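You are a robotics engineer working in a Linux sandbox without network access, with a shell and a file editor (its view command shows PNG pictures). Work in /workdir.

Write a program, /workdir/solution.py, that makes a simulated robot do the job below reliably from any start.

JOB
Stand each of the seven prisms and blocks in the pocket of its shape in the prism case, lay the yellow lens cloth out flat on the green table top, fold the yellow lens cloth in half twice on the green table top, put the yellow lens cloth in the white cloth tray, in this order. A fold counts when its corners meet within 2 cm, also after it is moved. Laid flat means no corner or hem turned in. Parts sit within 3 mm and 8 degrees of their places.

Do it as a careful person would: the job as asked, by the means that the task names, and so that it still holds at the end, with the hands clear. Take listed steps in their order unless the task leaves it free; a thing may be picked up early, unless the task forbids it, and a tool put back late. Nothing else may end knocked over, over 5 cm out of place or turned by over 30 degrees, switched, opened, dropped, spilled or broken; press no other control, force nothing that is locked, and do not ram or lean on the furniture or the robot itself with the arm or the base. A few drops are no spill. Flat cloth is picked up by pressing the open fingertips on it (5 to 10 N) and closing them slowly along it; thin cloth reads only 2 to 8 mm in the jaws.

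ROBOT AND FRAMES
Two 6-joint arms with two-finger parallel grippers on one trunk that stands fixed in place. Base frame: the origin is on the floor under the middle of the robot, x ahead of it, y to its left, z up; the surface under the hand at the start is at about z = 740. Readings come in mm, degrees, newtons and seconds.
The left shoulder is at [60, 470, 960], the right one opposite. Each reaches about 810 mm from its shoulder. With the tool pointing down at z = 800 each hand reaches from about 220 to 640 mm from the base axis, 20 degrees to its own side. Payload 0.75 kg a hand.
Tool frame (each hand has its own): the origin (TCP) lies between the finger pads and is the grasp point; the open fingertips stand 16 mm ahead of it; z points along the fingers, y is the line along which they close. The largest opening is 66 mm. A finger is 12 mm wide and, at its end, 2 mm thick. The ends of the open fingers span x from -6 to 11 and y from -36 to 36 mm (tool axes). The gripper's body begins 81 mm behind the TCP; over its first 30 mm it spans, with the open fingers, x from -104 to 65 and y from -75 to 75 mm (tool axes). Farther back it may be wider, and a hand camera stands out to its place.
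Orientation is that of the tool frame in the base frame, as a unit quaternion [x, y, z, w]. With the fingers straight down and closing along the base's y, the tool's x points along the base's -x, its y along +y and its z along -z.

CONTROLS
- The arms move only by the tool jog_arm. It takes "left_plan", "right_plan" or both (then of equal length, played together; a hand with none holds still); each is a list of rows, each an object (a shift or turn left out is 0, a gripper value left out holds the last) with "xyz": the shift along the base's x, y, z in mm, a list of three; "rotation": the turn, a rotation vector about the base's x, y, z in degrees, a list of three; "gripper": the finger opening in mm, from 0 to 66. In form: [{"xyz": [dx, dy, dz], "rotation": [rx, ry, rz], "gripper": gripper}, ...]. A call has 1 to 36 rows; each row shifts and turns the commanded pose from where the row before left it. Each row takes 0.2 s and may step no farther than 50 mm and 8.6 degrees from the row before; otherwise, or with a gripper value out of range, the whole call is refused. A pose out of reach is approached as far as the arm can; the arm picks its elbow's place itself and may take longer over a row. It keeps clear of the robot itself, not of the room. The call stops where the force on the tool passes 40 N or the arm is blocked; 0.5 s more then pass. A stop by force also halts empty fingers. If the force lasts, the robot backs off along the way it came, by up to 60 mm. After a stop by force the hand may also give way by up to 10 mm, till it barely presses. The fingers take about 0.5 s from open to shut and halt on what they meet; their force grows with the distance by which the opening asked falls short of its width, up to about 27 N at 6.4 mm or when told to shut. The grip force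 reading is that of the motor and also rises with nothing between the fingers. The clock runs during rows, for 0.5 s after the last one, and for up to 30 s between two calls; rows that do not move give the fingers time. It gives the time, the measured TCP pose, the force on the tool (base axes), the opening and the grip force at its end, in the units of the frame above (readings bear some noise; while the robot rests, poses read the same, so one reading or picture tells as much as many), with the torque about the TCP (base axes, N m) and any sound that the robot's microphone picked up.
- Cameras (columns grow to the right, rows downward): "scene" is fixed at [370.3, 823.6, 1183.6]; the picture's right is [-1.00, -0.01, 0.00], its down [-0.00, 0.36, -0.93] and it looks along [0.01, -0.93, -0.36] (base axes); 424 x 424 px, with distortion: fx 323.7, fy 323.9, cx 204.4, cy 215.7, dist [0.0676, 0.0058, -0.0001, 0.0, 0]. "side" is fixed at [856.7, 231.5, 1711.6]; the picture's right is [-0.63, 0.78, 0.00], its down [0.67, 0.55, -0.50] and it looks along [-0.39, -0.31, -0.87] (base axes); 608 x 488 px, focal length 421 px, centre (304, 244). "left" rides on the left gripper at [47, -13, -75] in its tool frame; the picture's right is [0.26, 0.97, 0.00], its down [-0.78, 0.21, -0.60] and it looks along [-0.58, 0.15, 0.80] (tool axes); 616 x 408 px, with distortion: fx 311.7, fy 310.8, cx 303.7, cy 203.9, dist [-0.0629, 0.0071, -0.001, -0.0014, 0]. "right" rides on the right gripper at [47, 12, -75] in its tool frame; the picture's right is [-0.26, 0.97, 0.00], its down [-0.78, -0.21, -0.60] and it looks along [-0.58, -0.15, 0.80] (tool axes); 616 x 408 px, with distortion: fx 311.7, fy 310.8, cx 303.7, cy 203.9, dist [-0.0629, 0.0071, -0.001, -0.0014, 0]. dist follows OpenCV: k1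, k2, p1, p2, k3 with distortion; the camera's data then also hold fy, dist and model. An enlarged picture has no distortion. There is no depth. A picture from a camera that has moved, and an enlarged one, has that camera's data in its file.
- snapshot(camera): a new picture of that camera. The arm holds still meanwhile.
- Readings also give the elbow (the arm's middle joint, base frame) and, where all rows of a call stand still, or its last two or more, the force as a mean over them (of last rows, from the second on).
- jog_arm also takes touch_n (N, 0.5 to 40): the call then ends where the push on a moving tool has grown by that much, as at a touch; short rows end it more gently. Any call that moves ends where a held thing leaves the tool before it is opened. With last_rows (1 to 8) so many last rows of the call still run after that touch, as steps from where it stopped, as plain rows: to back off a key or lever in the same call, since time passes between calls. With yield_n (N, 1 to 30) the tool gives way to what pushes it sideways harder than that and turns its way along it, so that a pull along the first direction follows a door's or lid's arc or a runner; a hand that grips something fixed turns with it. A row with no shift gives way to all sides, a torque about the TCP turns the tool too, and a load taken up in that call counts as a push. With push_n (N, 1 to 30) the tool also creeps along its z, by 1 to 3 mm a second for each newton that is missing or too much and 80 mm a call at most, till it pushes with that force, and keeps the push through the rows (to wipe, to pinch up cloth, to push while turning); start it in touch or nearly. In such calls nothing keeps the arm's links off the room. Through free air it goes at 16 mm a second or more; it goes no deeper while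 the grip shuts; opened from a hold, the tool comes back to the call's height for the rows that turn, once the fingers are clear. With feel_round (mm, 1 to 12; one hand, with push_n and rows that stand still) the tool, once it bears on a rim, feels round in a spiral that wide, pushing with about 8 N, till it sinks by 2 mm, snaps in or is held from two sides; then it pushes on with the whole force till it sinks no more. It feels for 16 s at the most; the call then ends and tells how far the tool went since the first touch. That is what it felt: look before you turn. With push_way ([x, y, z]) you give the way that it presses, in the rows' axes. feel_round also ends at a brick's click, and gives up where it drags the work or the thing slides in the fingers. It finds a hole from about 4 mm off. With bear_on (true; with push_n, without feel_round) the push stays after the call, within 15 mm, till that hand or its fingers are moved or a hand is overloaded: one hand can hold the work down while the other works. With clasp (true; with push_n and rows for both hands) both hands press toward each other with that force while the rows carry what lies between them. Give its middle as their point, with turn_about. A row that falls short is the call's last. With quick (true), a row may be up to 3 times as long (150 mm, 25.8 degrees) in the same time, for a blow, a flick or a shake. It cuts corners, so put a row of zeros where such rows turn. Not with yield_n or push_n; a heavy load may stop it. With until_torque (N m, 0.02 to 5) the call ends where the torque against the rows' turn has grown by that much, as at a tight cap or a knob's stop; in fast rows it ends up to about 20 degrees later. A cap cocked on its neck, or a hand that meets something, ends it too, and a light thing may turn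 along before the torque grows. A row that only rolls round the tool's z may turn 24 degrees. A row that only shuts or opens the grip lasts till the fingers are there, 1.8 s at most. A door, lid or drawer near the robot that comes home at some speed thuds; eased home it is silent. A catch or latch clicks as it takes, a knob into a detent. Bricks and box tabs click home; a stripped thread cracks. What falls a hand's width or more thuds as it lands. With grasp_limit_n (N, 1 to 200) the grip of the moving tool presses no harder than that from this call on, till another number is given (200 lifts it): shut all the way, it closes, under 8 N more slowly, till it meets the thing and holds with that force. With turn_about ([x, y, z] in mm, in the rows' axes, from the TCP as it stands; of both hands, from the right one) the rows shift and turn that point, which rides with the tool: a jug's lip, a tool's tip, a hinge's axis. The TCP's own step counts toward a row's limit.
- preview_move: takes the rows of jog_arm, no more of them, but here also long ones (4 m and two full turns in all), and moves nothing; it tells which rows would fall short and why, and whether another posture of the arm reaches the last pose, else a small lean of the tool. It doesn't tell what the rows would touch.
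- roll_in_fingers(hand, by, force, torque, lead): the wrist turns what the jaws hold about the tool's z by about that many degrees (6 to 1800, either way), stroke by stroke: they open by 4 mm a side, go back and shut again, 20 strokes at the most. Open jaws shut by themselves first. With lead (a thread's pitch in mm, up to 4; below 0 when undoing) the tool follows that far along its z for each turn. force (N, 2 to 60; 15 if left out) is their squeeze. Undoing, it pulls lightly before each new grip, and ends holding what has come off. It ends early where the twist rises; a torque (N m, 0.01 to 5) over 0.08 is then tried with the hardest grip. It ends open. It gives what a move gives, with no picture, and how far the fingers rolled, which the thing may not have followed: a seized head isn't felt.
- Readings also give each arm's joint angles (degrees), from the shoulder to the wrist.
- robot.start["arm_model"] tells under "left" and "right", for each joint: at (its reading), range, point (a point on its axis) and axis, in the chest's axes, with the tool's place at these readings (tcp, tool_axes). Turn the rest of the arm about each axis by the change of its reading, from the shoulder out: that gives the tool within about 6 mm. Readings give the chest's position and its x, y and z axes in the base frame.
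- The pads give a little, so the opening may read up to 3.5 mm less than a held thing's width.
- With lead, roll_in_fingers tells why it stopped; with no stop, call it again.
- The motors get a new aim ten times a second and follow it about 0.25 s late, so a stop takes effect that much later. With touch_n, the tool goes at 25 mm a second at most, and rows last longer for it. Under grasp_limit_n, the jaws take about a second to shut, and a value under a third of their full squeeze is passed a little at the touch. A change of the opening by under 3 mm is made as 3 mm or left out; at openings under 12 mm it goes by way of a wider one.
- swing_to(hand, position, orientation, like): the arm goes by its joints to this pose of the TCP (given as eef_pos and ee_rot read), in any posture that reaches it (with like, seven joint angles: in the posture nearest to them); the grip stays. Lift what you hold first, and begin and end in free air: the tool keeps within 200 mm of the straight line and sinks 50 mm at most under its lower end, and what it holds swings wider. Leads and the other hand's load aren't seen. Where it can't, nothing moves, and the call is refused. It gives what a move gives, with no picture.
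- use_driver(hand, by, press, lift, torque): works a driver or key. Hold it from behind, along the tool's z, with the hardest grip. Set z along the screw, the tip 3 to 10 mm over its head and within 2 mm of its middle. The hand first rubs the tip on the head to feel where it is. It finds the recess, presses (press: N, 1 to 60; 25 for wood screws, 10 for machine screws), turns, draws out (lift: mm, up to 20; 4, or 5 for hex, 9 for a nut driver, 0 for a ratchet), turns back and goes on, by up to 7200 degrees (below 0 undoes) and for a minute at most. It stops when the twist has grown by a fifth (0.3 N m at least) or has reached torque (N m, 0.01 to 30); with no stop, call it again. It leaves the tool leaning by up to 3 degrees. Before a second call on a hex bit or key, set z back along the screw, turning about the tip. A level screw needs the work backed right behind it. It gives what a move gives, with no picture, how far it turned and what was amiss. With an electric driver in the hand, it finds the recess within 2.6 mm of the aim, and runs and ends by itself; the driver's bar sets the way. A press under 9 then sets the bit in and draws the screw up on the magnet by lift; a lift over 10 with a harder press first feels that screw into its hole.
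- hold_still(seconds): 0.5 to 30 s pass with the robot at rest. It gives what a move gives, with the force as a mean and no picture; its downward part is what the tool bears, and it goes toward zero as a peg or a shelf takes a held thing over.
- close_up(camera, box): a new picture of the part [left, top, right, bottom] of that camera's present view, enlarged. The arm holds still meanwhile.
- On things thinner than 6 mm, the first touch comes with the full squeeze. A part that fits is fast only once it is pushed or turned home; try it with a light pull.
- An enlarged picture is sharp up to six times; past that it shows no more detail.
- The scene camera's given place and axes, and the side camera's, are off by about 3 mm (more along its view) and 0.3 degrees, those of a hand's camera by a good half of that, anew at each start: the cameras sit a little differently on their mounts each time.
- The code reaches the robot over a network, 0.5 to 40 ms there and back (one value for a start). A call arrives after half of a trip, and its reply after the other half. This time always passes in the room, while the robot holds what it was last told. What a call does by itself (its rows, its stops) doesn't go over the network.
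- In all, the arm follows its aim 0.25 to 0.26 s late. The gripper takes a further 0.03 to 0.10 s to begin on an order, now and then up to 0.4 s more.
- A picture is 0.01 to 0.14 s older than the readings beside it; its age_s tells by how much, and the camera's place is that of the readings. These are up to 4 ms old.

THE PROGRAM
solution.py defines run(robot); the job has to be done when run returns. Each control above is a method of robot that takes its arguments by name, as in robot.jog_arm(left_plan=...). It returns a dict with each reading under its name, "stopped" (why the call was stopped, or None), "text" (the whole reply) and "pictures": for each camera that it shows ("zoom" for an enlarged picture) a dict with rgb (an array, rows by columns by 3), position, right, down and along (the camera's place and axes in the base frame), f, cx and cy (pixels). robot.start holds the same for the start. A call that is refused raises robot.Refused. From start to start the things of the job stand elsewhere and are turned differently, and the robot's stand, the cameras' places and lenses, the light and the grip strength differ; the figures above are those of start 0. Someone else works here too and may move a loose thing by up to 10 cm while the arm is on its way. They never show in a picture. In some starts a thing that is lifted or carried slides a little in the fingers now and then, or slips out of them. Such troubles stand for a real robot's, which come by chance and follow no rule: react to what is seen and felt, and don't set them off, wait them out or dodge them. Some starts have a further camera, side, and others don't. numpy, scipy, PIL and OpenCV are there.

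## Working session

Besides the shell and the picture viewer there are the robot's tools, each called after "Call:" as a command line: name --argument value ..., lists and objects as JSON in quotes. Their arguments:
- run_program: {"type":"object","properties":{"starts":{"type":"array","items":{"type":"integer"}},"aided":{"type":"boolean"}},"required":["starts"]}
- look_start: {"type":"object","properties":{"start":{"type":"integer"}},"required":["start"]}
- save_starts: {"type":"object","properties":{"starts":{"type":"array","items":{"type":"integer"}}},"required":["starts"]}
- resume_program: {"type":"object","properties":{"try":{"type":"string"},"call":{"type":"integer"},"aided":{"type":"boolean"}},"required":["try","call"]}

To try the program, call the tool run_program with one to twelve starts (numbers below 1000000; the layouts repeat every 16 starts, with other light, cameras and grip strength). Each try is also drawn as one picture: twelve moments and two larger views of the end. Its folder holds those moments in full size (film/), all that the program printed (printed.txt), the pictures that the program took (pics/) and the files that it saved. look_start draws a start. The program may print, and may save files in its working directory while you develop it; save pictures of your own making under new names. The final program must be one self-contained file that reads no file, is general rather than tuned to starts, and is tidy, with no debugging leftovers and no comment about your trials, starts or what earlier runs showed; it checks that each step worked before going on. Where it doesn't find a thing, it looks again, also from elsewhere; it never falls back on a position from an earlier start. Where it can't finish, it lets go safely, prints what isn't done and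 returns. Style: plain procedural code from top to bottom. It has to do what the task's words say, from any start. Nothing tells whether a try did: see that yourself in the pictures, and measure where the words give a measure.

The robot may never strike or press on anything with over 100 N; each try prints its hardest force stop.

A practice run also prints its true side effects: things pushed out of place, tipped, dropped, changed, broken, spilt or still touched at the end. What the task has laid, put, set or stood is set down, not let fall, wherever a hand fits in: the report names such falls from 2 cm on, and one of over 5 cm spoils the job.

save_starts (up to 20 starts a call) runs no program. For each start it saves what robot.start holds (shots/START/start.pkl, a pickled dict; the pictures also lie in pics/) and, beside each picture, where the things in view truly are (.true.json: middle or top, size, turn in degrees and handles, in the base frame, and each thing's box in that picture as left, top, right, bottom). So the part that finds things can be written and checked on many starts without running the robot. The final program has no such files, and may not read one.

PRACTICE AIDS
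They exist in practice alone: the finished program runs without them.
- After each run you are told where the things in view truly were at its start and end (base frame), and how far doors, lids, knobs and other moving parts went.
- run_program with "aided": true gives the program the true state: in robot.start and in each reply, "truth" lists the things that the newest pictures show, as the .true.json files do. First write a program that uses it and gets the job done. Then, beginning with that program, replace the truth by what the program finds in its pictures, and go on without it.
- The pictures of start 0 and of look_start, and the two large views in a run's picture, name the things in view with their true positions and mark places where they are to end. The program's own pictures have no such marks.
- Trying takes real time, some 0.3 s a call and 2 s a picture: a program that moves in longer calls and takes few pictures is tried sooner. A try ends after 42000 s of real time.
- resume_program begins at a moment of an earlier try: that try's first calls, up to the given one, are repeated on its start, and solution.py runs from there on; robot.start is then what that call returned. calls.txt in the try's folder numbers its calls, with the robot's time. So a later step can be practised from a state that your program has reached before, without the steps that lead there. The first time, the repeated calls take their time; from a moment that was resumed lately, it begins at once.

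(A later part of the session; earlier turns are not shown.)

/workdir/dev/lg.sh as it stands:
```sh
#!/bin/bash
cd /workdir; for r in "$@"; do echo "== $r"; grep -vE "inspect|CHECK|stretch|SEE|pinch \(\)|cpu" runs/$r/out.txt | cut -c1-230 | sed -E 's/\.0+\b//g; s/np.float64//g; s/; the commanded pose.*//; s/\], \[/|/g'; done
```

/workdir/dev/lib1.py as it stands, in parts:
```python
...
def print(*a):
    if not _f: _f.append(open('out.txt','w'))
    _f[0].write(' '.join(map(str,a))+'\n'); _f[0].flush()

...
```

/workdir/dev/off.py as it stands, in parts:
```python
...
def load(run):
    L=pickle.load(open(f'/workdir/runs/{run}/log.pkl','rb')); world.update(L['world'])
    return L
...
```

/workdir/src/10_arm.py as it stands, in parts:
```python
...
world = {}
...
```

```bash
cd /workdir && cat src/87_folds.py src/88_job.py
```

```text
# ---------------------------------------------------------------- folding the cloth

def grab(quad):
    """Pinch the near hem of the flat cloth with both hands, a little inside its corners.

    Gives the middle of the holds in the frame of that hem; None if the hands did not get clean holds.
    """
    share, frame = 45.0 / sides_of(quad)[1], frame_of(on_side(quad, 1))
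    spots = {"left": on_side(quad, 1, share), "right": on_side(quad, 1, 1.0 - share)}
    chosen = next(joint_stances({
        hand: pinch_stances(hand, spot, lambda yaw: 0.5 * abs(wrap(yaw + 90.0 - spot["inward"], 180.0)))
        for hand, spot in spots.items()}), None)
    log("hem", chosen and [w["cost"] for w in chosen.values()], quad.round().tolist())
    if chosen is None or not pinch(chosen):
        return None
    if max(map(opening, HANDS)) > 3.4:
        release(HANDS, 40.0)
        return None
    held = {hand: apply(inverse(frame), way["touch"] - lifted(way["corner"]["at"] - spots[hand]["at"], 0.0))
            for hand, way in chosen.items()}
    middle = np.mean(list(held.values()), axis=0)
    for hand, point in held.items():
        world[hand]["hold"] = point - middle + 3.0 * unit(point - middle), frame[1].T @ tool(hand)[1]
    return middle


def tilted(point, R):
    """The pose that puts the lower part of the shut fingertips on a point."""
    return point + UP * (6.0 * abs(R[2, 0]) + 3.0 * abs(R[2, 1])) - R @ TIP, R


def holding_stances(hand, point, R, last):
    """Stances with the fingertips on a point that stray little from the orientation R and from the joints `last`."""
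    ways, points, outward = [], things(), heading(point - world[hand]["shoulder"])
    points, height = points[np.abs(points - point).max(axis=1) < 190.0], point[2] - TABLE_Z
    for twist, lean, roll in itertools.product((0, -12, 12, -25, 25, -40, 40), (-30, -15, 0, 10, 20, 30, 45, 60), (0, -20, 20)):
        pose = tilted(point, to_matrix(roll * bearing(outward) - lean * bearing(outward + 90.0)) @ turn(2, twist) @ R)
        q, awkward = effort(hand, pose)
        if q is None or apply(pose, BODY_CORNERS)[:, 2].min() < TABLE_Z + 12.0:
            continue
        room = clearance(pose, 0.0, points)
        if room > 4.0 and pose[1][2, 2] < np.interp(height, (10.0, 120.0), (-0.66, -0.1)):
            cost = 0.5 * abs(twist) + np.interp(height, (20.0, 200.0), (0.35, 0.12)) * np.hypot(lean, roll)
            cost += 0.6 * awkward + 3.0 * max(0.0, 14.0 - room) + 0.08 * np.abs(q - last)[3:].sum()
            ways.append({"cost": cost, "gape": 0.0, "pose": pose, "q": q})
    return sorted(ways, key=lambda way: way["cost"])


def convey(hands, steps, speed=25.0):
    """Lead the held side of the cloth through steps, each the middle of the holds and the side's inward heading.

    Tells whether the hands got through, still holding it.
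    """
    poses, last = {hand: [] for hand in hands}, world
    for middle, inward in steps:
        frame = middle, turn(2, inward)
        last = next(joint_stances({
            hand: holding_stances(hand, *compose(frame, world[hand]["hold"]), last[hand]["q"])
            for hand in hands}), None)
        if last is None:
            log("NO WAY", middle, inward)
            return False
        for hand in hands:
            poses[hand].append(last[hand]["pose"])
    for hand in hands:
        world[hand]["stance"] = dict(world[hand]["stance"], pose=poses[hand][-1])
    return all(map(has_cloth, hands)) and move(poses, speed) and all(map(has_cloth, hands))


def rising(top, inward):
    """Steps from where the hands hold a hem up to the point `top`, turning it to an inward heading."""
    first, across, _ = bar()
    swivel = wrap(inward + 90.0 - across, 180.0)
    return [(lifted(first + t * (top - first), TABLE_Z + z * (top[2] - TABLE_Z)), inward - (1.0 - t) * swivel)
            for t, z in ((0.0, 0.14), (0.05, 0.45), (0.2, 0.8), (0.5, 0.97), (1.0, 1.0))]


def open_toward(hands, way, gape):
    """Settle at the end of a way and open, so that only the fingers on the side `way` move."""
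    settle({hand: world[hand]["stance"]["pose"] for hand in hands}, 1.5, 2)
    probe("down", hands)
    plans = {}
    for hand in hands:
        across = tool(hand)[1][:, 1]
        step = across * np.sign(across @ way) * (gape - opening(hand)) / 12
        plans[hand + "_plan"] = [{"gripper": float(g), "xyz": step.tolist()} for g in np.linspace(opening(hand), gape, 7)[1:]] + [{}]
    take_readings(world["robot"].jog_arm(**plans))


def slide_off(hands, shifts):
    return move({hand: [shifted(tool(hand), shift) for shift in shifts] for hand in hands}, 10.0)


def touch_down(hand, pose):
    return move({hand: [shifted(pose, 10.0 * UP)]}, 12.0) and move({hand: [shifted(pose, -1.0 * UP)]}, 4.0)


def bear_on(point, yaws, gape, travel=np.zeros(3), roll=np.zeros(3)):
    """Set the fingertips of the hand that suits best on the cloth, with reach left for a travel. Gives the hand or None."""
    point, best = lifted(point, TABLE_Z + 2.0), (np.inf, None, None)
    for hand in HANDS:
        for way in stances(hand, [(point, yaw, lean, 0.1 * abs(lean)) for yaw in yaws for lean in (-15, 0, 15, 30, 40)], 60.0):
            pose = tilted(point, to_matrix(roll) @ way["pose"][1])
            cost = way["cost"] + max(effort(hand, shifted(pose, shift))[1] for shift in (-4.0 * UP, travel, 45.0 * UP))
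            cost += 0.03 * reach_to(hand, point) + 0.03 * np.abs(way["q"] - world[hand]["q"]).max()
            best = min(best, (cost, hand, pose), key=lambda option: option[0])
    _, hand, pose = best
    if hand is None:
        return None
    step_aside([HANDS[hand == "left"]])
    swing(hand, posture_for(hand, shifted(pose, 45.0 * UP)), TABLE_Z + 45.0, grip=gape)
    return hand if touch_down(hand, pose) else None


def crease(quad, side, shares):
    """Press the open fingertips on spots along a fold, so that it lasts."""
    for share in shares:
        spot = on_side(quad, side, share)
        hand = bear_on(pinch_point(spot, 11.0), (spot["inward"], spot["inward"] + 180.0), 46.0)
        if hand:
            rub(hand, [{}], 7.0)
            slide_off([hand], [35.0 * UP])


def iron(corner, depth=74.0, press=True):
    """Stroke a corner that may be turned up: one fingertip holds the cloth while the other sweeps outward over it."""
    out, axis = -bearing(corner["inward"]), bearing(corner["inward"] + 90.0)
    hand = bear_on(pinch_point(corner, depth), (heading(axis), heading(-axis)), 14.0, 30.0 * out, 12.0 * axis)
    if hand:
        gapes = np.linspace(14.0, 64.0, 11)
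        rolls = np.diff(np.interp(gapes, (14.0, 24.0, 44.0, 64.0), (12.0, 9.0, 6.5, 6.0)))
        rows = [{"xyz": (2.5 * out).tolist(), "rotation": (roll * axis).tolist(), "gripper": float(gape)}
                for gape, roll in zip(gapes[1:], rolls)]
        rows += [{}] + [{"rotation": (-2.0 * axis).tolist()}] * 3 * press
        rub(hand, rows, 3.0, turn_about=(tool(hand)[1] @ TIP).tolist())
        probe("ironed", [hand])
        slide_off([hand], [40.0 * UP])


def drag(point, travel):
    """Slide the cloth along the table under the fingertips."""
    hand = bear_on(point, range(-90, 91, 15), 40.0, travel)
    if hand:
        rub(hand, [{"xyz": (travel / 10).tolist()}] * 10, 3.0)
        slide_off([hand], [40.0 * UP])
        world["cloth"] = world["cloth"] + travel


def see_quadrangle():
    """The cloth's outline and its quadrangle, seen from above; two times None if there is none."""
    outline = see_cloth()
    return outline, None if outline is None else quadrangle(outline, 0.0)


def measures(quad, outline, depth, length):
    """Tells whether the cloth is a rectangle of about this depth, ahead of the robot, and this length."""
    excess = sides_of(quad) - [depth, length, depth, length]
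    stray = shape_of(outline, [{"at": corner} for corner in quad])[1]
    log("MEASURES", sides_of(quad).round(), round(stray))
    return excess.min() > -22.0 and excess.max() < 18.0 and stray < 18.0


def fold_once(quad):
    """Hang the flat cloth by a hem, trail half of it away onto the table and lay the other half back on it.

    Tells whether the hands got through with it.
    """
    width, bite = sides_of(quad)[[1, 3]].mean(), grab(quad)
    if bite is None:
        return False
    out, hang, world["cloth"] = bearing(0.0), CLOTH_SIDE - bite[0], world["strip place"]
    aim = world["cloth"] - CLOTH_SIDE / 4 * out, np.eye(3)
    way = [(apply(aim, hang * np.array([x, 0.0, z])) + 7.0 * UP, 0.0)
           for x, z in ((-0.2, 1.16), (-0.12, 1.04), (0.12, 0.9), (0.37, 0.68), (0.57, 0.45))]
    up = rising(apply(aim, hang * np.array([0.1, 0.0, 1.19])), 0.0)
    rim, tangents = along_outline(SQUARE * [70.0, width] + [35.0, 0.0], 5.0, 10.0)
    rim, normals = rim[rim[:, 0] < 65.0], np.cross(tangents, UP)[rim[:, 0] < 65.0]

    def free_hem(guess, reach):
        probe("look", [])
        motion, misfit = displacement(apply(guess, rim), normals @ guess[1].T, [look(hand) for hand in HANDS], reach)
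        return compose(motion, guess), misfit

    def lay_on(goal, steps):
        return convey(HANDS, [(apply(goal, bite + [x - 3.0, 0.0, z]), heading(goal[1][:, 0])) for x, z in steps], 18.0)

    for steps in (up + way[:1], way[-2::-1], way[-2::-1]):
        if not (convey(HANDS, steps) and convey(HANDS, way[1:])):
            return False
        goal, misfit = free_hem(aim, 45.0)
        if misfit < 3.5:
            break
    if not (lay_on(goal, ((88, 95), (47, 55))) and lay_on(free_hem(goal, 12.0)[0], ((18, 26), (0, 12), (0, 7)))):
        return False
    open_toward(HANDS, -out, 36.0)
    return slide_off(HANDS, [10.0 * UP, 35.0 * UP])


def arc(first, last, angles):
    """Points of the upright half circle from one point of the table to another."""
    middle, half = (first + last) / 2, (last - first) / 2
    return [middle - x * half + (0.95 * z * np.linalg.norm(half) + 9.0) * UP for x, z, _ in map(bearing, angles)]


def ramp(point, inward, pitch, gape):
    """The pose of a hand on its side, pointing down by `pitch`, that has its lower fingertip on a point."""
    R = to_matrix((90.0 - pitch) * bearing(inward - 90.0)) @ pointing(inward - 90.0)
    return point - R @ (TIP - [0.0, gape / 2 + 2.5, 0.0]), R


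def low_tip():
    return apply(tool("right"), TIP - [0.0, opening("right") / 2 + 2.5, 0.0])


def move_upper_finger(gape):
    """Open or shut the right hand so that its lower finger stays where it is."""
    gapes = np.linspace(opening("right"), gape, int(abs(gape - opening("right")) / 6.0) + 2)
    step = tool("right")[1][:, 1] * (gapes[1] - gapes[0]) / 2
    rows = [{"xyz": step.tolist(), "gripper": float(g)} for g in gapes[1:]]
    take_readings(world["robot"].jog_arm(right_plan=rows + [{}, {}]))


def hold_down(point, yaw, beside):
    """Press the left fingertips on the cloth, clear of the right hand's stance `beside`. Tells whether they bear."""
    options = [(point + 2.5 * UP, yaw + off, lean, 0.2 * abs(off)) for off in (0, 15, 30) for lean in (20, 30, 40, 47)]
    for way in stances("left", options, 46.0):
        over = posture_for("left", shifted(way["pose"], 45.0 * UP))
        if over is not None and apart({"left": way, "right": beside}) > 20.0:
            if swing("left", over, TABLE_Z + 45.0, grip=46.0) and touch_down("left", way["pose"]):
                rub("left", [{}], 5.0, bear_on=True)
                return True
    return False


def glide(point, inward, pitch):
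    """Slide the lower fingertip of the right hand along the table to a point, turning the hand about it."""
    for _ in range(3):
        shift = lifted(point - low_tip(), 0.0)
        twist = to_rotvec(ramp(point, inward, pitch, 0.0)[1] @ tool("right")[1].T)
        rows = min(int(max(np.linalg.norm(shift), np.linalg.norm(twist)) / 3.0), 33)
        if rows > 1:
            rub("right", [{"xyz": (shift / rows).tolist(), "rotation": (twist / rows).tolist()}] * rows, 3.0,
                turn_about=(low_tip() - tool("right")[0]).tolist())


def scoop(entry, spot):
    """Slide a right finger under a fold at `entry`, while the left hand holds the cloth down, and grip all its layers
    at `spot`. Gives the fingertips' place in the frame of that spot, or None."""
    inward, first, last = spot["inward"], pinch_point(entry, -18.0), pinch_point(spot, 22.0)
    over = joints_for("right", ramp(first + 50.0 * UP, entry["inward"], 33.0, 66.0), USUAL_WRIST)
    under = joints_for("right", ramp(last, inward, 33.0, 66.0), USUAL_WRIST)
    if over is None or under is None or not swing("right", over, TABLE_Z + 45.0, grip=66.0):
        return None
    if not hold_down(pinch_point(spot, 78.0), inward + 180.0, {"q": under, "pose": tool_at("right", under), "gape": 66.0}):
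        return None
    touch_down("right", ramp(first, entry["inward"], 33.0, 66.0))
    glide(pinch_point(entry, 25.0), entry["inward"], 33.0)
    probe("in", ["right"])
    glide(last, inward, 33.0)
    probe("slid", ["right"])
    slide_off(["left"], [40.0 * UP, 70.0 * (UP - unit(lifted(last - world["left"]["shoulder"], 0.0)))])
    glide(last, inward, 47.0)
    move_upper_finger(0.0)
    bite = apply(inverse(frame_of(spot)), lifted(tip("right"), TABLE_Z))
    log("scooped", bite, opening("right"))
    probe("shut", ["right"])
    if has_cloth("right"):
        return bite
    move_upper_finger(30.0)
    slide_off(["right"], [5.0 * UP - 30.0 * bearing(inward), 50.0 * UP - 40.0 * bearing(inward)])
    return None


def bear_along(steps, speed):
    """Lead the gripping right fingertips through steps (point, inward, pitch). Tells whether they still hold the cloth."""
    return move({"right": [tilted(step[0], ramp(*step, 0.0)[1]) for step in steps]}, speed) and has_cloth("right")


def fold_again(quad, outline):
    """Lay the right end of the folded strip on its left end. Tells whether the hand got through with it."""
    end, fold = on_side(quad, 2, 0.44), on_side(quad, 3, 0.04)
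    bite = scoop(dict(fold, inward=fold["inward"] - 45.0), end)
    if bite is None:
        return False
    across = 0.44 * sides_of(quad)[2] - bite[1]
    first, goal = apply(frame_of(end), bite), frame_of(on_side(quad, 0, 1.0))
    goal = apply(goal, [bite[0] + 7.0, across, 0.0]), goal[1] @ turn(2, 180.0)
    pull = min(goal[0][1] + 130.0, 220.0) * unit(first - goal[0])
    first, goal = first + pull, shifted(goal, pull)
    rim, tangents = along_outline(SQUARE * [60.0, sides_of(quad)[0]] + [30.0, 0.0], 3.0, 8.0)
    frame, own = shifted(frame_of(on_side(quad, 0)), pull), rim[:, 0] < 55.0
    rim, normals = apply(frame, rim[own]), np.cross(tangents, UP)[own] @ frame[1].T

    def page_turn(angles):
        headings = np.interp(angles, (60, 150), (end["inward"], heading(goal[1][:, 0])))
        return list(zip(arc(first, goal[0], angles), headings, np.clip(angles, 47.0, END_PITCH)))

    drawn = [(first - 0.85 * pull + 40.0 * UP, end["inward"], 47.0), (first + 45.0 * UP, end["inward"], 47.0)]
    if not bear_along(drawn + page_turn((30, 50, 70, 90, 105)), 16.0):
        return False
    q = viewpoint("left", frame[0], 260.0, sight_line(-70.0, 35.0))
    if q is not None and swing("left", q, grip=66.0):
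        probe("look", [])
        crept = displacement(rim, normals, [look("left")], 35.0)[0]
        first, goal = apply(crept, first), compose(crept, goal)
    step_aside(["left"])
    probe("up", ["right"])
    way = page_turn((125, 145, 160, 170, 180))
    if not bear_along(way, 16.0):
        return False
    world["right"]["stance"] = {"pose": tilted(way[-1][0], ramp(*way[-1], 0.0)[1])}
    out = goal[1][:, 0]
    checkpoint("landed")
    open_toward(["right"], -out, 20.0)
    probe("opened", ["right"])
    slide_off(["right"], [12.0 * out, 28.0 * out + 5.0 * UP, 40.0 * out + 50.0 * UP])
    probe("released", ["right"])
    world["cloth"] = goal[0] - 50.0 * out
    return True


END_PITCH = 120.0


def stow(quad):
    """Take the packet by its second fold and draw it over the rim into the tray. Tells whether the hand got through."""
    spine, tray = on_side(quad, 2), world["tray"]
    bite = scoop(spine, spine)
    if bite is None:
        return False
    inward = spine["inward"] + wrap(heading(tray[1][:, 0]) - spine["inward"], 90.0)
    goal = compose((tray[0], turn(2, inward)), (np.array([bite[0] - sides_of(quad)[[1, 3]].mean() / 2, bite[1], 0.0]), np.eye(3)))

    def poses(steps):
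        return [ramp(apply(goal, [x, 0.0, z]), inward, pitch, opening("right")) for x, z, pitch in steps]

    way = [ramp(low_tip() + 45.0 * UP - 25.0 * bearing(spine["inward"]), spine["inward"], 45.0, opening("right"))]
    way += poses(((170, 50, 45), (20, 48, 45), (4, 36, 50), (0, 5, 58)))
    world["cloth"] = tray[0]
    if not (move({"right": way}, 14.0) and has_cloth("right")):
        return False
    probe("down", ["right"])
    move_upper_finger(24.0)
    move({"right": poses(((-10, 4, 70), (-24, 5, 88)))}, 5.0)
    probe("back", ["right"])
    return slide_off(["right"], [60.0 * UP])


def see_tray():
    """Find the tray anew, where it was or elsewhere. Tells whether it was found."""
    views = []
    for spot in (world["tray"][0], (420, -250), (420, -500), (420, 30)):
        views += watch(spot)
        found = find_tray(views)
        if found:
            world["tray"] = found
            return True
    return False


def shift_tray(travel):
    """Push the tray along the table, and keep count of how far it has been pushed."""
    before = world["tray"]
    step_aside(["left"])
    push_tray(travel)
    world["tray"] = shifted(before, travel)
    see_tray()
    error = world["tray"][0] - before[0] - travel
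    log("tray", world["tray"][0], heading(world["tray"][1][:, 0]), error)
    world["pushed"] = world["pushed"] + travel + error


def clear_place():
    """Push the tray aside and choose a place for the flat cloth. Tells whether the tray was found."""
    views = watch((420, -350)) + watch((420, 30))
    cloth, green, seen = chart(views)
    world.update(pushed=np.zeros(3), tray=find_tray(views),
                 cloth=MAP[cloth].mean(axis=0) if cloth.any() else np.array([580.0, -300.0, TABLE_Z]))
    if world["tray"] is None:
        world["tray"] = np.array([420.0, -400.0, TABLE_Z]), np.eye(3)
        if not see_tray():
            return False
    vacated = region_of(rectangle(world["tray"], TRAY_SIDE + 50.0, TRAY_SIDE + 50.0))
    room = depth_in(ndimage.binary_closing(green | cloth | vacated | ~seen, np.ones((3, 3))))
    world["place"], world["strip place"] = choose_place(room), choose_strip_place(room)
    log("place", world["strip place"], world["place"][0], heading(world["place"][1][:, 0]), "tray", world["tray"][0], heading(world["tray"][1][:, 0]))
    make_room()
    return True


def make_room():
    """Push the tray to the right of the places of the cloth, if it does not stand there."""
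    border = min(rectangle(world["place"], CLOTH_SIDE, CLOTH_SIDE)[:, 1].min(), world["strip place"][1] - 280.0) - 35.0
    for _ in range(3):
        x, excess = world["tray"][0][0], rectangle(world["tray"], TRAY_SIDE, TRAY_SIDE)[:, 1].max() - border
        if excess > 12.0:
            shift_tray(np.array([np.clip(x, 370.0, 420.0) - x, -excess, 0.0]))


def make_strip():
    outline = spread_cloth()
    if outline is None:
        return "laying the cloth flat"
    result("flat")
    checkpoint("flat")
    quad = quadrangle(outline, 0.0)
    lack = 280.0 - quad[1:3, 0].min()
    if lack > 10.0:
        drag(pinch_point(on_side(quad, 3, 0.5 + 0.15 * np.sign(quad[1, 0] - quad[2, 0])), 90.0), lack * bearing(0.0))
        outline, quad = see_quadrangle()
    if not fold_once(quad):
        return "the first fold"
    return press_strip()


def press_strip():
    checkpoint("fold1")
    outline, quad = see_quadrangle()
    result("fold1")
    if outline is None or not measures(quad, outline, CLOTH_SIDE / 2, CLOTH_SIDE):
        return "the first fold"
    for k in (1, 2):
        iron(corner_of(outline, quad, k))
    crease(quad, 3, (0.5, 0.82))
    return None


def make_packet():
    checkpoint("strip")
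    outline, quad = see_quadrangle()
    result("creased1")
    if outline is None or not measures(quad, outline, CLOTH_SIDE / 2, CLOTH_SIDE):
        return "the first fold"
    if not fold_again(quad, outline):
        return "the second fold"
    outline, quad = see_quadrangle()
    result("fold2")
    if outline is None or not measures(quad, outline, CLOTH_SIDE / 2, CLOTH_SIDE / 2):
        return "the second fold"
    return None


def stow_packet():
    checkpoint("packet")
    see_tray()
    make_room()
    for _ in range(5):
        outline, quad = see_quadrangle()
        result("creased2")
        if outline is None or not measures(quad, outline, CLOTH_SIDE / 2, CLOTH_SIDE / 2):
            return "the second fold"
        lack = world["strip place"][1] - 60.0 - on_side(quad, 2)["at"][1]
        if lack > 30.0:
            drag(quad.mean(axis=0), lack * bearing(90.0))
        elif stow(quad):
            break
    else:
        return "putting the cloth in the tray"
    outline, quad = see_quadrangle()
    result("stowed")
    checkpoint("stowed")
    measures(quad, outline, CLOTH_SIDE / 2, CLOTH_SIDE / 2)
    return None


def fold_and_stow():
    """One go at the cloth, from whatever state it is in. Gives the step that failed, or None."""
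    return make_strip() or make_packet() or stow_packet()
```

```bash
cd /workdir && cat src/40_case.py | sed -n 95,171p; cat dev/hooks.py dev/trace.py; ls runs/085_start60 runs/085_start60/* | head -60
```

```text
    foam, hidden, pose = foam_mask(view["rgb"]).astype(np.float32), hidden.astype(np.float32), guess
    span = max(reach * view["focal"] / np.linalg.norm(pose[0] - view["pose"][0]), 3.0)
    for span in np.r_[np.geomspace(span, 3.0, 1 + int(np.log2(span / 3.0) * 1.5)), 2.5]:
        spots = apply(pose, points)
        pixels, normals = edge_normals(view, spots, tangents @ pose[1].T)
        offsets = np.arange(-span, span + 0.01, 0.5)
        line = pixels[:, None] + offsets[:, None] * normals[:, None]
        ahead = normals[:, None]
        outer, inner = sample(blueness, line + ahead), sample(blueness, line - ahead)
        usable = (sample(foam, line + 3 * ahead) > 0.5) & inside(view, line, 3.0) & (sample(hidden, line) < 0.01)
        misses, height = strongest_step((outer - inner) / (sample(blueness, line + 3 * ahead) + 10.0) * usable, offsets)
        seen = height > 0.15
        if seen.sum() < 12:
            return None
        slopes = edge_slopes(view, spots[seen], normals[seen], pose[0])
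        back = np.r_[guess[0] - pose[0], to_rotvec(guess[1] @ pose[1].T)]
        step, information = robust_step(slopes, misses[seen] - slopes @ back, max(span / 5.0, 0.7),
                                        np.diag(np.array(spread) ** -2.0), -back)
        pose = nudged(pose, back + step)
    agree = (np.abs(misses[seen] - slopes @ (back + step)) < 0.9).sum()
    return ((apply(pose, -lifted(pivot, 0.0)), pose[1]), information, 2.0 * agree) if agree > 0.6 * seen.sum() else None


# ---------------------------------------------------------------- calibration

def note_sighting(view, fit):
    """Keep the case's pose relative to a hand's camera, with how well it is known."""
    pose, information, _ = fit
    arm = np.cross(np.eye(3), pose[0] - view["pose"][0]).T * np.radians(1.0)
    lever = np.block([[np.eye(3), arm], [np.zeros((3, 3)), np.eye(3)]])
    spread = np.linalg.inv(information) * 1.0 + lever @ np.diag([0.4 ** 2] * 3 + [0.08 ** 2] * 3) @ lever.T
    world["sightings"].append({
        "hand": view["camera"], "q": view["q"], "load": gravity_load(view["camera"], view["q"]),
        "case": compose(inverse(view["pose"]), pose), "stay": world["stay"],
        "weight": np.linalg.inv(np.linalg.cholesky(spread))})


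def calibrate(hands):
    """Fit the arms' calibrations so that all sightings show the case level on the table, in one place
    for each of its stays."""
    sightings = [s for s in world["sightings"] if s["hand"] in hands]
    stays, size = sorted({s["stay"] for s in sightings}), len(CALIBRATION_SPREAD)

    def seen_at(s, calibration):
        hand = s["hand"]
        camera = compose(tool_at(hand, s["q"], calibration, s["load"]), camera_mount(hand, calibration))
        return compose(camera, s["case"])

    def misfit(s, calibration, place):
        position, R = seen_at(s, calibration)
        twist = R @ turn(2, -place[2])
        angles = np.degrees((twist - twist.T)[[2, 0, 1], [1, 2, 0]] / 2)
        return s["weight"] @ np.r_[position - lifted(place, FOAM_Z), angles]

    firsts = [seen_at(s, world[s["hand"]]["calibration"])
              for s in (next(s for s in sightings if s["stay"] == stay) for stay in stays)]
    x = np.concatenate([world[hand]["calibration"] for hand in hands]
                       + [[p[0], p[1], heading(R[:, 0])] for p, R in firsts])
    prior = np.r_[np.tile(CALIBRATION_SPREAD ** -2.0, len(hands)), np.zeros(3 * len(stays))]
    for _ in range(4):
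        information, pull = np.diag(prior + 1e-6), -prior * x
        for s in sightings:
            own = np.r_[hands.index(s["hand"]) * size + np.arange(size),
                        len(hands) * size + 3 * stays.index(s["stay"]) + np.arange(3)]
            r = misfit(s, x[own[:size]], x[own[size:]])
            slopes = np.array([misfit(s, y[:size], y[size:]) - r for y in x[own] + 0.01 * np.eye(size + 3)]).T / 0.01
            s["misfit"] = np.linalg.norm(r)
            trust = min(1.0, 5.0 / s["misfit"])
            information[np.ix_(own, own)] += trust * slopes.T @ slopes
            pull[own] -= trust * slopes.T @ r
        step = np.linalg.solve(information, pull)
        x = x + step
        if np.abs(step).max() < 0.3:
            break
    for i, hand in enumerate(hands):
        world[hand]["calibration"] = x[i * size:(i + 1) * size]
    world["case"] = (lifted(x[-3:], FOAM_Z), turn(2, x[-1]))


# ================= DEV HOOKS (not in the final program)
import pickle as _pk, time as _tm, traceback as _tb
VERBOSE=False; _out=[]; VIEWS=[]; MOVES=[]; TRUTH={}
def log(*a):
    if not _out: _out.append(open('out.txt','w'))
    np.set_printoptions(precision=2,suppress=True,linewidth=200)
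    _out[0].write('[%d %.0fs] '%(_Rob.n,world.get('readings',{}).get('clock',0))+' '.join(('%.2f'%x if isinstance(x,float) else str(x)) for x in a)+'\n'); _out[0].flush()
class _Rob:
    n=0
    def __init__(s,r): s.r=r; s.start=r.start; s.Refused=r.Refused; s.note(r.start)
    def note(s,o):
        for t in o.get('truth') or []: TRUTH[t['name']]=t
    def __getattr__(s,name):
        def f(**k):
            o=getattr(s.r,name)(**k); _Rob.n+=1; s.note(o)
            if o.get('stopped'): log('STOPPED',name,o['stopped'][:150])
            if k.get('push_n') and VERBOSE: log('TEXT',o['text'][:900].replace('\n',' | '))
            for key in o:
                if 'short' in key: log('SHORT',key,str(o[key])[:150])
            return o
        return f
_look=look
def look(camera,around=None):
    v=_look(camera,around); v['n']=_Rob.n
    VIEWS.append(dict(v,rgb=cv2.imencode('.png',v['rgb'].astype(np.uint8))[1],tag=world.get('tag'),truth=dict(TRUTH)))
    return v
_follow=follow
def follow(paths,grips=None,**o):
    before={h:(world[h]['q'].copy(),world[h]['slack'].copy()) for h in paths}
    r=_follow(paths,grips,**o)
    for h in paths: MOVES.append((h,before[h],np.array(paths[h]),world[h]['q'].copy(),r,o))
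    return r
def dump():
    _pk.dump(dict(views=VIEWS,moves=MOVES,world={k:v for k,v in world.items() if k not in('robot','readings')},truth=TRUTH,ckpt=CKPT),open('log.pkl','wb'))
def dev_run(robot,fn):
    try: fn(_Rob(robot))
    except Exception: log(_tb.format_exc()); print("EXC",_tb.format_exc()[-200:])
    finally: log('cpu',_tm.process_time()); dump()
CKPT={}
def checkpoint(name):
    w={k:v for k,v in world.items() if k not in('robot','surveyed','lenses')}
    w['readings']={k:v for k,v in w['readings'].items() if k not in('pictures','truth')}
    w['lenses']={c:dict(v,rgb=v['rgb'].shape) for c,v in world['lenses'].items()}
    CKPT[name]=(_Rob.n,_pk.dumps(w)); log('CHECKPOINT',name,_Rob.n)
def restore(robot,blob):
    import base64,zlib
    n,b=_pk.loads(zlib.decompress(base64.b64decode(blob))); world.update(_pk.loads(b)); _Rob.n=n; world['robot']=robot
    for v in world['lenses'].values(): v['rgb']=np.zeros(v['rgb'],np.float32)
def _short(x):
    if isinstance(x,tuple) and len(x)==2 and isinstance(x[0],np.ndarray) and x[0].shape==(3,) and getattr(x[1],'shape',0)==(3,3):
        return '<%s tilt%.0f yaw%.0f>'%(np.round(x[0],1).tolist(),np.degrees(np.arccos(np.clip(x[1][2,2],-1,1))),heading(x[1][:,0]))
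    if isinstance(x,(tuple,list)): return '('+', '.join(_short(y) for y in x[:6])+')'
    if isinstance(x,dict): return 'view' if 'rgb' in x else '{'+', '.join(k[:6]+':'+_short(v) for k,v in x.items())+'}'
    if isinstance(x,np.ndarray): return str(np.round(x,1).tolist()) if x.size<13 else 'arr'+str(x.shape)
    if isinstance(x,(float,np.floating)): return '%.2f'%x
    return str(x)[:40]
_depth=[0]
def trace(*names,args=3):
    for n in names:
        def mk(n,f):
            def g(*a,**k):
                _depth[0]+=1
                try: r=f(*a,**k)
                finally: _depth[0]-=1
                log('  '*_depth[0]+n,_short(a[:args]),'->',_short(r),'open %.1f %.1f'%(opening('left'),opening('right')))
                return r
            return g
        globals()[n]=mk(n,globals()[n])
runs/085_start60/calls.txt
runs/085_start60/film.png
runs/085_start60/log.pkl
runs/085_start60/out.txt
runs/085_start60/printed.txt
runs/085_start60/solution.py

runs/085_start60:
calls.txt
film
film.png
log.pkl
out.txt
pics
printed.txt
solution.py

runs/085_start60/film:
00_0s.png
01_52s.png
02_88s.png
03_142s.png
04_232s.png
05_358s.png
06_494s.png
07_685s.png
08_844s.png
09_1048s.png
10_1229s.png
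11_1446s.png

runs/085_start60/pics:
000_left.json
000_left.png
000_right.json
000_right.png
000_scene.json
000_scene.png
000_side.json
000_side.png
001_side.json
001_side.png
002_zoom.json
002_zoom.png
006_left.json
006_left.png
008_left.json
008_left.png
011_zoom.json
011_zoom.png
013_zoom.json
013_zoom.png
016_zoom.json
016_zoom.png
018_zoom.json
018_zoom.png
021_zoom.json
021_zoom.png
023_zoom.json
023_zoom.png
```

```bash
cd /workdir && for s in 60 61 63 64 65 66 67 68 69 70 72 75; do echo == $s; grep -a -n -i "calib" runs/085_start$s/printed.txt runs/085_start$s/*.log 2>/dev/null | head -5 | cut -c1-250; done; cat dev/l2.sh dev/rs.sh dev/off.py
```

```text
== 60
== 61
== 63
== 64
== 65
== 66
== 67
== 68
== 69
== 70
== 72
== 75
cd /workdir; date; dev/lg.sh $1 | grep -vE "devs${2:+|$2}" | sed -E "s/'.': \(\[[-0-9, ]*\], 6[0-9.]*, \[\]\),? ?//; s/, 740\]/]/g" | cut -c1-200
#!/bin/bash
# results per stage
cd /workdir; for r in runs/$1*; do echo "== ${r#runs/}"; grep -E "RES |hem \[|PINCH . hem|scooped|FAILED|NO WAY|Trace|STOP" $r/out.txt | sed -E "s/^\[([0-9]+) [0-9]+s\]/\1/; s/RES //; s/'//g; s/\.0+\b//g; s/np.float64//g; s/([0-9]\.[0-9])[0-9]+/\1/g; s/\], \[/|/g; s/ +/ /g; s/ ang 180 r [0-9]+//; s/ touch.*//; s/PINCH //" | grep -vE "${2:-xxxx}" | cut -c1-150; done
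import glob,pickle,sys,time,json
exec(''.join(open(f).read() for f in sorted(glob.glob('/workdir/src/*.py'))))
np.set_printoptions(precision=2,suppress=True,linewidth=200)
class Fake:
    def __init__(s,n): s.start=pickle.load(open(f'/workdir/shots/{n%16}/start.pkl','rb'))
def truth0(n): return {t['name']:t for t in json.load(open(f'/workdir/shots/{n%16}/pics/000_side.true.json'))['things']}
def load(run):
    L=pickle.load(open(f'/workdir/runs/{run}/log.pkl','rb')); world.update(L['world'])
    return L
def dec(v): return dict(v,rgb=cv2.imdecode(v['rgb'],1).astype(np.float32))
def show(ims,cols,w=None,fn='/workdir/v/a.png'):
    ims=[np.clip(i,0,255).astype(np.uint8) for i in ims]; ims=[np.dstack([i]*3) if i.ndim==2 else i for i in ims]
    w=w or 1800//cols; h=int(w*ims[0].shape[0]/ims[0].shape[1]); o=[]
    for im in ims:
        s=min(w/im.shape[1],h/im.shape[0]); im=cv2.resize(im,None,fx=s,fy=s,interpolation=cv2.INTER_AREA)[:h,:w]; b=np.zeros((h,w,3),np.uint8); b[:im.shape[0],:im.shape[1]]=im; o.append(b)
    while len(o)%cols: o.append(np.zeros((h,w,3),np.uint8))
    cv2.imwrite(fn,np.vstack([np.hstack(o[i:i+cols]) for i in range(0,len(o),cols)])[:,:,::-1])
def draw_prism(im,view,name,pose,col=(255,0,0)):
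    fr=wire_frame(name,1.5); w=edges_in_sight(fr,apply(inverse(pose),view['pose'][0]))
    for p in project(view,apply(pose,fr[0][w>0])): cv2.circle(im,(int(p[0]*8),int(p[1]*8)),6,col,-1,cv2.LINE_AA,3)
    return im
def u8(v): return np.ascontiguousarray(np.clip(v['rgb'],0,255).astype(np.uint8))
```

```bash
cd /workdir && cat > /tmp/c1.py <<'E'
exec(open('/workdir/dev/off.py').read())
for s in (60,61,63,64,65,66,67,68,69,70,72,75):
    L=load('085_start%d'%s)
    S=world['sightings']
    print(s,'stay',world['stay'],'L',[(x['stay'],round(x['misfit'])) for x in S if x['hand']=='left'][-8:],'R',[(x['stay'],round(x['misfit'])) for x in S if x['hand']=='right'])
    print('   ',world['left']['calibration'][:6],world['right']['calibration'][:6], world['right']['calibration'][12:18], world['case'][0][:2], L['truth']['prism case'].get('centre'))
E
python3 /tmp/c1.py
```

```text
60 stay 1 L [(0, 2), (0, 2), (0, 2), (0, 2), (0, 1), (0, 1), (0, 2), (0, 2)] R [(0, 4), (0, 5), (1, 2), (1, 4), (1, 4), (1, 3)]
    [-2.07 -0.64 -0.01 -1.94 -1.11 -0.88] [ 1.25  2.43 -1.28 -1.04 -1.1  -0.61] [-0.22  4.07  2.71 -0.27 -0.43  0.11] [594.37 388.07] [599.0, 366.0, 749.0]
61 stay 0 L [(0, 2), (0, 1), (0, 2), (0, 2), (0, 1), (0, 1), (0, 2), (0, 1)] R [(0, 2)]
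    [-2.18 -0.01 -0.13  1.13  1.58  3.06] [ 0.88 -0.83 -0.06  1.88  1.57  2.54] [-0.19 -0.17  0.07  0.1  -0.07  0.08] [586.8  425.18] [593.0, 408.0, 749.0]
63 stay 0 L [(0, 1), (0, 2), (0, 2), (0, 1), (0, 2), (0, 1), (0, 3), (0, 1)] R [(0, 6), (0, 3), (0, 1), (0, 3), (0, 2), (0, 2), (0, 2), (0, 2), (0, 3)]
    [-1.09  0.71 -0.27  0.66  2.04 -1.32] [-0.67 -0.36 -0.05  3.43  0.85  3.62] [-0.03  2.71  0.69  0.11  0.05 -0.06] [567.18 139.97] [571.0, 129.0, 749.0]
64 stay 0 L [(0, 1), (0, 2), (0, 3), (0, 1), (0, 1), (0, 1), (0, 1), (0, 1)] R [(0, 5), (0, 4), (0, 1), (0, 4), (0, 3), (0, 2), (0, 2), (0, 2), (0, 2)]
    [ 0.35  0.22 -0.01 -2.48  1.22 -0.06] [ 0.35 -0.12  0.01  0.87 -0.02 -2.41] [-0.01  0.68 -0.79  0.07  0.12  0.03] [589.86 115.49] [594.0, 107.0, 749.0]
65 stay 0 L [(0, 3), (0, 1), (0, 2), (0, 2), (0, 2), (0, 2), (0, 2), (0, 2)] R [(0, 2), (0, 4), (0, 2), (0, 2), (0, 3)]
    [-1.06  0.72 -0.42  3.64 -1.42 -0.93] [-0.58  0.25 -0.35  1.    1.66 -0.14] [-0.03 -0.14 -1.27  0.16  0.55 -0.05] [596.97 355.66] [594.0, 358.0, 749.0]
66 stay 0 L [(0, 2), (0, 1), (0, 1), (0, 2), (0, 1), (0, 2), (0, 1), (0, 1)] R [(0, 6), (0, 4), (0, 2), (0, 2), (0, 1), (0, 2), (0, 2), (0, 1), (0, 2)]
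    [ 0.51 -0.08  0.02 -1.33 -1.19 -4.57] [ 0.08 -0.23  0.03  1.48 -0.52  0.42] [ 0.02 -1.25 -1.25  0.3   0.26  0.01] [598.07 149.1 ] [602.0, 143.0, 749.0]
67 stay 0 L [(0, 1), (0, 2), (0, 1), (0, 4), (0, 2), (0, 2), (0, 2), (0, 1)] R [(0, 1)]
    [-0.81 -0.08  0.1   2.3   1.27 -0.54] [ 1.55  0.17  0.02 -3.16  0.53 -0.2 ] [-0.14  0.17  0.04 -0.06 -0.1   0.14] [589.2 360.4] [598.0, 360.0, 749.0]
68 stay 0 L [(0, 3), (0, 1), (0, 2), (0, 2), (0, 1), (0, 1), (0, 1), (0, 1)] R [(0, 3), (0, 4), (0, 2), (0, 3), (0, 1), (0, 2), (0, 1), (0, 2), (0, 4)]
    [-0.42  0.34 -0.25  0.78  0.93  2.59] [ 0.66  0.88  0.26 -0.81  1.62  0.78] [-0.07  0.16 -0.18  0.02 -0.46  0.06] [583.55 200.46] [593.0, 196.0, 749.0]
69 stay 0 L [(0, 1), (0, 2), (0, 2), (0, 1), (0, 2), (0, 1), (0, 1), (0, 1)] R [(0, 11), (0, 4), (0, 2), (0, 2), (0, 2), (0, 1), (0, 2)]
    [-0.53  0.42 -0.03  2.34  1.76  3.5 ] [ 0.19 -0.12 -0.47 -0.78  3.53  1.11] [-0.07 -1.35 -1.3   0.25  0.72  0.02] [567.82 339.67] [577.0, 343.0, 749.0]
70 stay 0 L [(0, 1), (0, 1), (0, 2), (0, 1), (0, 1), (0, 1), (0, 1), (0, 1)] R [(0, 3), (0, 3), (0, 2)]
    [ 2.64  0.3  -0.45 -4.05  1.03 -1.73] [ 1.57 -0.39  0.42 -4.6   1.01 -3.29] [ 0.06 -0.8  -0.56  0.14 -0.06  0.14] [560.45 411.98] [571.0, 421.0, 749.0]
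72 stay 0 L [(0, 1), (0, 1), (0, 2), (0, 1), (0, 2), (0, 1), (0, 1), (0, 1)] R [(0, 4), (0, 6), (0, 2), (0, 2), (0, 3)]
    [ 0.21  0.46 -0.32 -0.83 -1.12 -0.11] [-0.03  0.91 -0.04 -0.22  0.58 -0.82] [ 0.02  0.52 -0.29  0.15  0.07 -0.  ] [556.47 356.57] [556.0, 355.0, 749.0]
75 stay 0 L [(0, 2), (0, 1), (0, 1), (0, 1), (0, 1), (0, 2), (0, 2), (0, 1)] R [(0, 7), (0, 5), (0, 2), (0, 2), (0, 2), (0, 2), (0, 2)]
    [-0.96  0.12  0.47  2.13 -1.08 -3.53] [ 0.56 -0.45  0.07 -3.12  1.6  -1.61] [-0.1   1.74 -0.14 -0.4   0.2   0.05] [569.68 323.2 ] [569.0, 323.0, 749.0]
```

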